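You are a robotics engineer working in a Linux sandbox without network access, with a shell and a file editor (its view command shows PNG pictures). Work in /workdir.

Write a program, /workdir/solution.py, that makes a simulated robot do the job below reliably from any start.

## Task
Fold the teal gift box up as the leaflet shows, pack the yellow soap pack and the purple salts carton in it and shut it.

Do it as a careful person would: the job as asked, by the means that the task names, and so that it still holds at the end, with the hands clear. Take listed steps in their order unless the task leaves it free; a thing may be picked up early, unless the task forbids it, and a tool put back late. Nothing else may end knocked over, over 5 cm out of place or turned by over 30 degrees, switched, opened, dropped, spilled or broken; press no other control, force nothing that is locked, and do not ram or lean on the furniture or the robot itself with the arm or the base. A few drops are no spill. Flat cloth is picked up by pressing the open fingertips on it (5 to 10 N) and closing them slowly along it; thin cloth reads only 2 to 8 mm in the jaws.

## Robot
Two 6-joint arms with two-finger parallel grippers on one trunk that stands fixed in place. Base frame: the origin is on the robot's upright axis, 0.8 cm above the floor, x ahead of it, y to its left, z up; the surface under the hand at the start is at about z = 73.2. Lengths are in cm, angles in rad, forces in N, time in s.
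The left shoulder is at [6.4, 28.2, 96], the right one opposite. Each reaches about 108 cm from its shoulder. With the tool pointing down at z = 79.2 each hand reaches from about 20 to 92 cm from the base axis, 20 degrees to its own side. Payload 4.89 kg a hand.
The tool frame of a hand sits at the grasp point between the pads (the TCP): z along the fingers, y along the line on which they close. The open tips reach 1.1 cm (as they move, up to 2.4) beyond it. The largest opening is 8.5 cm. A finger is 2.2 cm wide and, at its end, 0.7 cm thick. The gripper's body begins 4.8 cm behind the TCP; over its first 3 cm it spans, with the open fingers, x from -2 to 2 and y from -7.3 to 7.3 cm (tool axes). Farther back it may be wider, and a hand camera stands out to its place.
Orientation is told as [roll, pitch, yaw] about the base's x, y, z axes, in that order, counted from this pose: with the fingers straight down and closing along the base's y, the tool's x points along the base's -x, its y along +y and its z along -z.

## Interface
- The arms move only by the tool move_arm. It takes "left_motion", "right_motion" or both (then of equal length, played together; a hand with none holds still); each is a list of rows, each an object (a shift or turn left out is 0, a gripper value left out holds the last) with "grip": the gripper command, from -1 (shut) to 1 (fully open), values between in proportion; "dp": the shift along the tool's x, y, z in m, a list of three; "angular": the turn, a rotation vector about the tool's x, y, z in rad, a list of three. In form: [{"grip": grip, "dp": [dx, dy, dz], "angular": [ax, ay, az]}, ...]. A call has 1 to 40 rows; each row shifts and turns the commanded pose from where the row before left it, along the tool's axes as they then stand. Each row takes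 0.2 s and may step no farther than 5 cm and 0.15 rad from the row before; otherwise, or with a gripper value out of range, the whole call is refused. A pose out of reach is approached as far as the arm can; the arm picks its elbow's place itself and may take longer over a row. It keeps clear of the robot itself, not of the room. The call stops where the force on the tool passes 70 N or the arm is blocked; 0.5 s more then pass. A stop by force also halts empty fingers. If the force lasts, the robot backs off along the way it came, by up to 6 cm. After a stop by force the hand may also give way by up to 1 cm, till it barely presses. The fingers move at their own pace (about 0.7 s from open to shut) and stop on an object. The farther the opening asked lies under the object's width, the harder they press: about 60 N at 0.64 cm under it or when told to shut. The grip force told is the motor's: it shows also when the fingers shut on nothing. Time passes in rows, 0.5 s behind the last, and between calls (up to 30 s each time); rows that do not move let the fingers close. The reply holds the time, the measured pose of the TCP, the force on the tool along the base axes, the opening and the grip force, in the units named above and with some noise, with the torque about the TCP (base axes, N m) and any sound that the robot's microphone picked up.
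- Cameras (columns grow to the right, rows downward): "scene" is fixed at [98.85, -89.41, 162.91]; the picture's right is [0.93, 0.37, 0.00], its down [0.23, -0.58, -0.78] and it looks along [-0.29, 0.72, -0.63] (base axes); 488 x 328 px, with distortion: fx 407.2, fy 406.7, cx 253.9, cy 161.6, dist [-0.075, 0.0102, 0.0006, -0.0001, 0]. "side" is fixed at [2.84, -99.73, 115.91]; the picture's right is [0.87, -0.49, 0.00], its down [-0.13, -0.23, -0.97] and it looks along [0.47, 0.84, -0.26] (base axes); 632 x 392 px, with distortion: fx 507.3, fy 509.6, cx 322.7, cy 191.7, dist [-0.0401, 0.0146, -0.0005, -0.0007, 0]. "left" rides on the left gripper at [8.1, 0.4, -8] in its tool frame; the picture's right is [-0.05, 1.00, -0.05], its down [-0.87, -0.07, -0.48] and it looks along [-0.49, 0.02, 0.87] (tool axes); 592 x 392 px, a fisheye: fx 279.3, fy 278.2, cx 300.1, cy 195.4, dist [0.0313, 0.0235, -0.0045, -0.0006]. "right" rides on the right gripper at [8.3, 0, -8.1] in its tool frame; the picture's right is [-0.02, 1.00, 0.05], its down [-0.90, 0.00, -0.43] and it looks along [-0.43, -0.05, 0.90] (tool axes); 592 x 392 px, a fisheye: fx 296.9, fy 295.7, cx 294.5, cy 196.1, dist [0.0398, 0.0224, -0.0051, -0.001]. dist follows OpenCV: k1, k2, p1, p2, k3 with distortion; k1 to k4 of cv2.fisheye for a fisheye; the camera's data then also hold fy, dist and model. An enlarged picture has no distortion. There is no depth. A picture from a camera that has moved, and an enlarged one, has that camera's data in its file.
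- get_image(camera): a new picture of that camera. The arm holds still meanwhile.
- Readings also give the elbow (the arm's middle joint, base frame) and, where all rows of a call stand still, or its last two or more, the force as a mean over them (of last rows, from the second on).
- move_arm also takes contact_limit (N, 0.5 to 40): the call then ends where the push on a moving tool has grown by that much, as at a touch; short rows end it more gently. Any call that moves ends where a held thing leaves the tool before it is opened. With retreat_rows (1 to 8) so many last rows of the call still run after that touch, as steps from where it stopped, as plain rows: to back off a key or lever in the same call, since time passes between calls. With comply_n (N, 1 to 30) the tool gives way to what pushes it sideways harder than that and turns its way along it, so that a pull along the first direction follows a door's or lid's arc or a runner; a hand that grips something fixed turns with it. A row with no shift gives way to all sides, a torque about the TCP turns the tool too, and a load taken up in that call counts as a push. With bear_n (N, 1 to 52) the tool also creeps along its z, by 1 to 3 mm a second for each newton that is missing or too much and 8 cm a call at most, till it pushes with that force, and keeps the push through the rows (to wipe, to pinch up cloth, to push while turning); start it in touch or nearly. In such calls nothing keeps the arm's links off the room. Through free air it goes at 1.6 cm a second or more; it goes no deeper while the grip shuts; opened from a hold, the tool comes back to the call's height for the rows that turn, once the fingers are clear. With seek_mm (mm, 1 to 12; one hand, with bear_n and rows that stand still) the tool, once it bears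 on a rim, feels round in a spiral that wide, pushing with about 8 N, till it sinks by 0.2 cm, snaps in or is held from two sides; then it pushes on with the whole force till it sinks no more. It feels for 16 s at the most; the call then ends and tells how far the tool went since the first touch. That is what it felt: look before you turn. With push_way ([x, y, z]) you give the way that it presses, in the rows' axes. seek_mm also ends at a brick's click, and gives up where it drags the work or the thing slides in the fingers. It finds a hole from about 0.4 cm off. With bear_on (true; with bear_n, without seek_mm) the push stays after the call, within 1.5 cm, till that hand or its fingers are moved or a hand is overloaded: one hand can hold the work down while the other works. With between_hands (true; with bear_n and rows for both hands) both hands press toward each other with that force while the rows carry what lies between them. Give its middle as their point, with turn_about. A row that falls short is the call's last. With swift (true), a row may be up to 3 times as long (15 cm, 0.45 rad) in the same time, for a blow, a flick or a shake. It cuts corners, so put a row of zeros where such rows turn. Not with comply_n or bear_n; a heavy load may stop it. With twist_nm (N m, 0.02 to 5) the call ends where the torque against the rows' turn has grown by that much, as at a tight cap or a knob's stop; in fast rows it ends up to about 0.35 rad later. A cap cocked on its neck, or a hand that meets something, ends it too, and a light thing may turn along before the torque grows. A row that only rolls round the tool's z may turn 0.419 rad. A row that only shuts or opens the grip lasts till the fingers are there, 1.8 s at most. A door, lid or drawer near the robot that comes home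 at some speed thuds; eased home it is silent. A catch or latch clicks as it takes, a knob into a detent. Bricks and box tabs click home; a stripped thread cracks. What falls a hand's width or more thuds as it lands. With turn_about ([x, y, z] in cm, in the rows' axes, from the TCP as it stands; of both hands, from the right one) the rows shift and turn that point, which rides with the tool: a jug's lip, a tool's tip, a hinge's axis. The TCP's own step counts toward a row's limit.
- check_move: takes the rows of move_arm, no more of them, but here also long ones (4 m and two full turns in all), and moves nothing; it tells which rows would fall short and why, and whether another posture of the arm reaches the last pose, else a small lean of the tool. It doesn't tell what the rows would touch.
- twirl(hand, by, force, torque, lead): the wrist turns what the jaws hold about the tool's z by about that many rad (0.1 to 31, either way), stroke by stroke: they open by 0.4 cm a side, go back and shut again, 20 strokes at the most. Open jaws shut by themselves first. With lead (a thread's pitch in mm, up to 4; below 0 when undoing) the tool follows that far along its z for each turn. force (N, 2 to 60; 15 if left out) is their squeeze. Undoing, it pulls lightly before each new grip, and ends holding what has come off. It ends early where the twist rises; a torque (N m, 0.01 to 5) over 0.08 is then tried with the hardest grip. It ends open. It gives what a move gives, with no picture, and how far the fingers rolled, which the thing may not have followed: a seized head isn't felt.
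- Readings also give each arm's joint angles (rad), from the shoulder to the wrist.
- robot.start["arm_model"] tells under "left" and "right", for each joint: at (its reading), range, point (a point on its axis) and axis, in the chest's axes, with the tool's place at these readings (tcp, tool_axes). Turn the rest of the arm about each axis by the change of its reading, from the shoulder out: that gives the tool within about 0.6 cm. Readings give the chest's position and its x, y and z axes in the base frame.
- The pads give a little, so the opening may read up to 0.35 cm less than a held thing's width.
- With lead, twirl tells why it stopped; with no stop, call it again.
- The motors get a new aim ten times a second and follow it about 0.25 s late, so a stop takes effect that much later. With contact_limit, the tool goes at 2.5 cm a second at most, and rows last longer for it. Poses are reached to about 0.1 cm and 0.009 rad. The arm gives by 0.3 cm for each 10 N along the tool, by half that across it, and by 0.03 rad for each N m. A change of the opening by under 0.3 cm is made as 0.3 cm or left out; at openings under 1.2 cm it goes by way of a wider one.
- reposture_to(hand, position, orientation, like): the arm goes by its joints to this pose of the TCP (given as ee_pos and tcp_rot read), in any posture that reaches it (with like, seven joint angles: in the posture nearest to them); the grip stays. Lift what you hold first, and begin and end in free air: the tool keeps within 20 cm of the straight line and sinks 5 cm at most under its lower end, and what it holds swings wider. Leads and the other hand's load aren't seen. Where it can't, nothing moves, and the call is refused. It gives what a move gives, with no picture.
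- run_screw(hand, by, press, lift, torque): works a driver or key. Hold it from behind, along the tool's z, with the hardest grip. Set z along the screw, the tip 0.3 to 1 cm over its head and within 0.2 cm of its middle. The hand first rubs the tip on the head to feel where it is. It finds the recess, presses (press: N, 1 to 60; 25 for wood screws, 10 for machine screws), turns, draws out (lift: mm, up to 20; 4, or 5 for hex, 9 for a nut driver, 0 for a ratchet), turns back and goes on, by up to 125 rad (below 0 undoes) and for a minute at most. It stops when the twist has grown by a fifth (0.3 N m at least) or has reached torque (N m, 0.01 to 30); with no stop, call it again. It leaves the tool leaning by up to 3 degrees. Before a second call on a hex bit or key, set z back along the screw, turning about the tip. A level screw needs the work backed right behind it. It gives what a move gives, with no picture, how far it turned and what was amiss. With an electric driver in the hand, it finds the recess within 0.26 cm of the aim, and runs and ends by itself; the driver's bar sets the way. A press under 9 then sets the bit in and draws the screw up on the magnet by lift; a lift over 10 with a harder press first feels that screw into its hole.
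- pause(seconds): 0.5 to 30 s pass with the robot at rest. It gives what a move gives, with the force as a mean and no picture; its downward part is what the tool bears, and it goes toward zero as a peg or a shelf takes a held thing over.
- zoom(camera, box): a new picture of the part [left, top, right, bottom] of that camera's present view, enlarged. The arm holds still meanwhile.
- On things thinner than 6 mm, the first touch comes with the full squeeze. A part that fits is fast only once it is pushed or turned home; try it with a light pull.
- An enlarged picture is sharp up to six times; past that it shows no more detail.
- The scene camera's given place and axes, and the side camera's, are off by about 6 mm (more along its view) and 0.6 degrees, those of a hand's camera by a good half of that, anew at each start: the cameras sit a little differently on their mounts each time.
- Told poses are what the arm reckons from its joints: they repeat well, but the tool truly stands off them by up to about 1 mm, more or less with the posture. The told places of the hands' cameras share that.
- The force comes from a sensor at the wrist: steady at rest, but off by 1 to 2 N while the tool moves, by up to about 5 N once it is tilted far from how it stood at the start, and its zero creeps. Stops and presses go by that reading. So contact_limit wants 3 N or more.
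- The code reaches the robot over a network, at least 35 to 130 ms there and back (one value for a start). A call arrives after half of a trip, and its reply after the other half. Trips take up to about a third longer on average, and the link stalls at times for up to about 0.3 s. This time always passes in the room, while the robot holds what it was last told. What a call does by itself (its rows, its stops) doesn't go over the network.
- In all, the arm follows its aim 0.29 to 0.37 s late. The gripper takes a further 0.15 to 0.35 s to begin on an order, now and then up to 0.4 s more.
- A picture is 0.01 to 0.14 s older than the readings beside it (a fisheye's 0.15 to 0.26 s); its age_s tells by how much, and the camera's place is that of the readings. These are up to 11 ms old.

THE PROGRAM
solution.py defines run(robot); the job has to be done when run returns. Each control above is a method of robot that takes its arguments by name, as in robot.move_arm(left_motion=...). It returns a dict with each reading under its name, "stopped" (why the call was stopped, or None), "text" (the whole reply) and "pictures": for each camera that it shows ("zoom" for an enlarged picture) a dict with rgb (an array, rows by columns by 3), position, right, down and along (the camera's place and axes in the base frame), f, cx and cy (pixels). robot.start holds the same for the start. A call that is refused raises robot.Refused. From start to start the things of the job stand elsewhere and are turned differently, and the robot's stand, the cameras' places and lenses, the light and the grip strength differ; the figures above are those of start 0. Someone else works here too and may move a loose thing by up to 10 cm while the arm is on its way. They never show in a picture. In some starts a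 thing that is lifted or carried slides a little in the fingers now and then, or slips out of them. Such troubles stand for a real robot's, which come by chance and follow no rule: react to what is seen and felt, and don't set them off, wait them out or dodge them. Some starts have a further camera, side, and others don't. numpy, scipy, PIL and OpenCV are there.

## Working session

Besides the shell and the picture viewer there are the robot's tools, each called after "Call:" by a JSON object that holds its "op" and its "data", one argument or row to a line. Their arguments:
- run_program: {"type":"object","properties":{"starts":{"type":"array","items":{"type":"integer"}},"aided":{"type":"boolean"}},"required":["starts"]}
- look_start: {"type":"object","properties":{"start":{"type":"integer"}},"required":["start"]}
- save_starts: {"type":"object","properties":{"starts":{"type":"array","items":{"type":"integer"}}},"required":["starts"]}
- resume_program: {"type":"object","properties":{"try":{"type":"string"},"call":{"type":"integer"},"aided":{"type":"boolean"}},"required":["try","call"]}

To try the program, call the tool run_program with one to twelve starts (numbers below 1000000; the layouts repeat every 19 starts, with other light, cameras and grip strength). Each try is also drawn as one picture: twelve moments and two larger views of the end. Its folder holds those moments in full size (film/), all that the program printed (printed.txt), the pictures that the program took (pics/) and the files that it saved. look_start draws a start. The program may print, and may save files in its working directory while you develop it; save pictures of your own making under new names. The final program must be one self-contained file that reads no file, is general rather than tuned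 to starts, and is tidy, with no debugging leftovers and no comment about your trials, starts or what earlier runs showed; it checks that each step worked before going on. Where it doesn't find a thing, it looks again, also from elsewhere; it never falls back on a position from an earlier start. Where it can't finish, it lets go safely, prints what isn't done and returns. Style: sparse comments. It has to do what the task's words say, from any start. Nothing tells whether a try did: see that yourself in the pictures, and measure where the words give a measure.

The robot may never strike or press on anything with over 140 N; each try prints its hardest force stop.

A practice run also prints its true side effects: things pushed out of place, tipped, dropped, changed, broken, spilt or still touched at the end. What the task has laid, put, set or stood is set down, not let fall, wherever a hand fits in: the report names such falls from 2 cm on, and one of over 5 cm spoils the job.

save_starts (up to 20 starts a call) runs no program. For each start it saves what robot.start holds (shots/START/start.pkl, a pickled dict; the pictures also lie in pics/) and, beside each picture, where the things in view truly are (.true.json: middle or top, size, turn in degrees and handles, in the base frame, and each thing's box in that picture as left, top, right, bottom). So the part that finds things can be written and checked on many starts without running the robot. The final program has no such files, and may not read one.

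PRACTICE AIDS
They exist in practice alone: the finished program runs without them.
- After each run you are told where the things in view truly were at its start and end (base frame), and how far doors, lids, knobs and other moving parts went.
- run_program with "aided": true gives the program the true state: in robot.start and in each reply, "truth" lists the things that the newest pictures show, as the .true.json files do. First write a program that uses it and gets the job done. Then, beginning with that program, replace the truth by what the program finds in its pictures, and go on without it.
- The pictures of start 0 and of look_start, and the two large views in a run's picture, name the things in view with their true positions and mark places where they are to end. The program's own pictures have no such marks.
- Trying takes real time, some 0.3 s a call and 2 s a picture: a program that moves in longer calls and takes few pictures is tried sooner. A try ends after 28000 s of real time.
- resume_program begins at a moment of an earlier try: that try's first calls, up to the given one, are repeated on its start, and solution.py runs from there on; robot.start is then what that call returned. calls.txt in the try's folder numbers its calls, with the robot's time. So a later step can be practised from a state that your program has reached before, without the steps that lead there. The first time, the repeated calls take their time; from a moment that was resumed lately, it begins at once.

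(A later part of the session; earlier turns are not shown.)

View /workdir/pics/m.png

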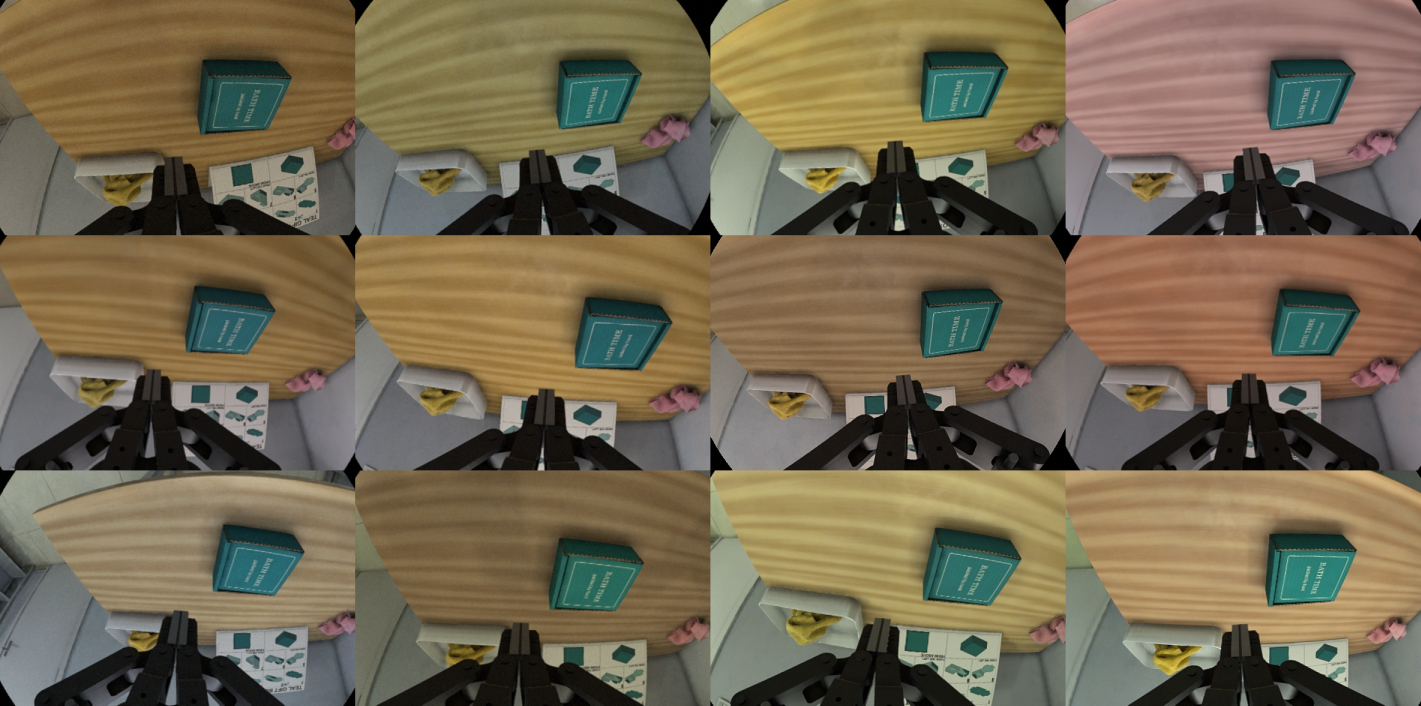

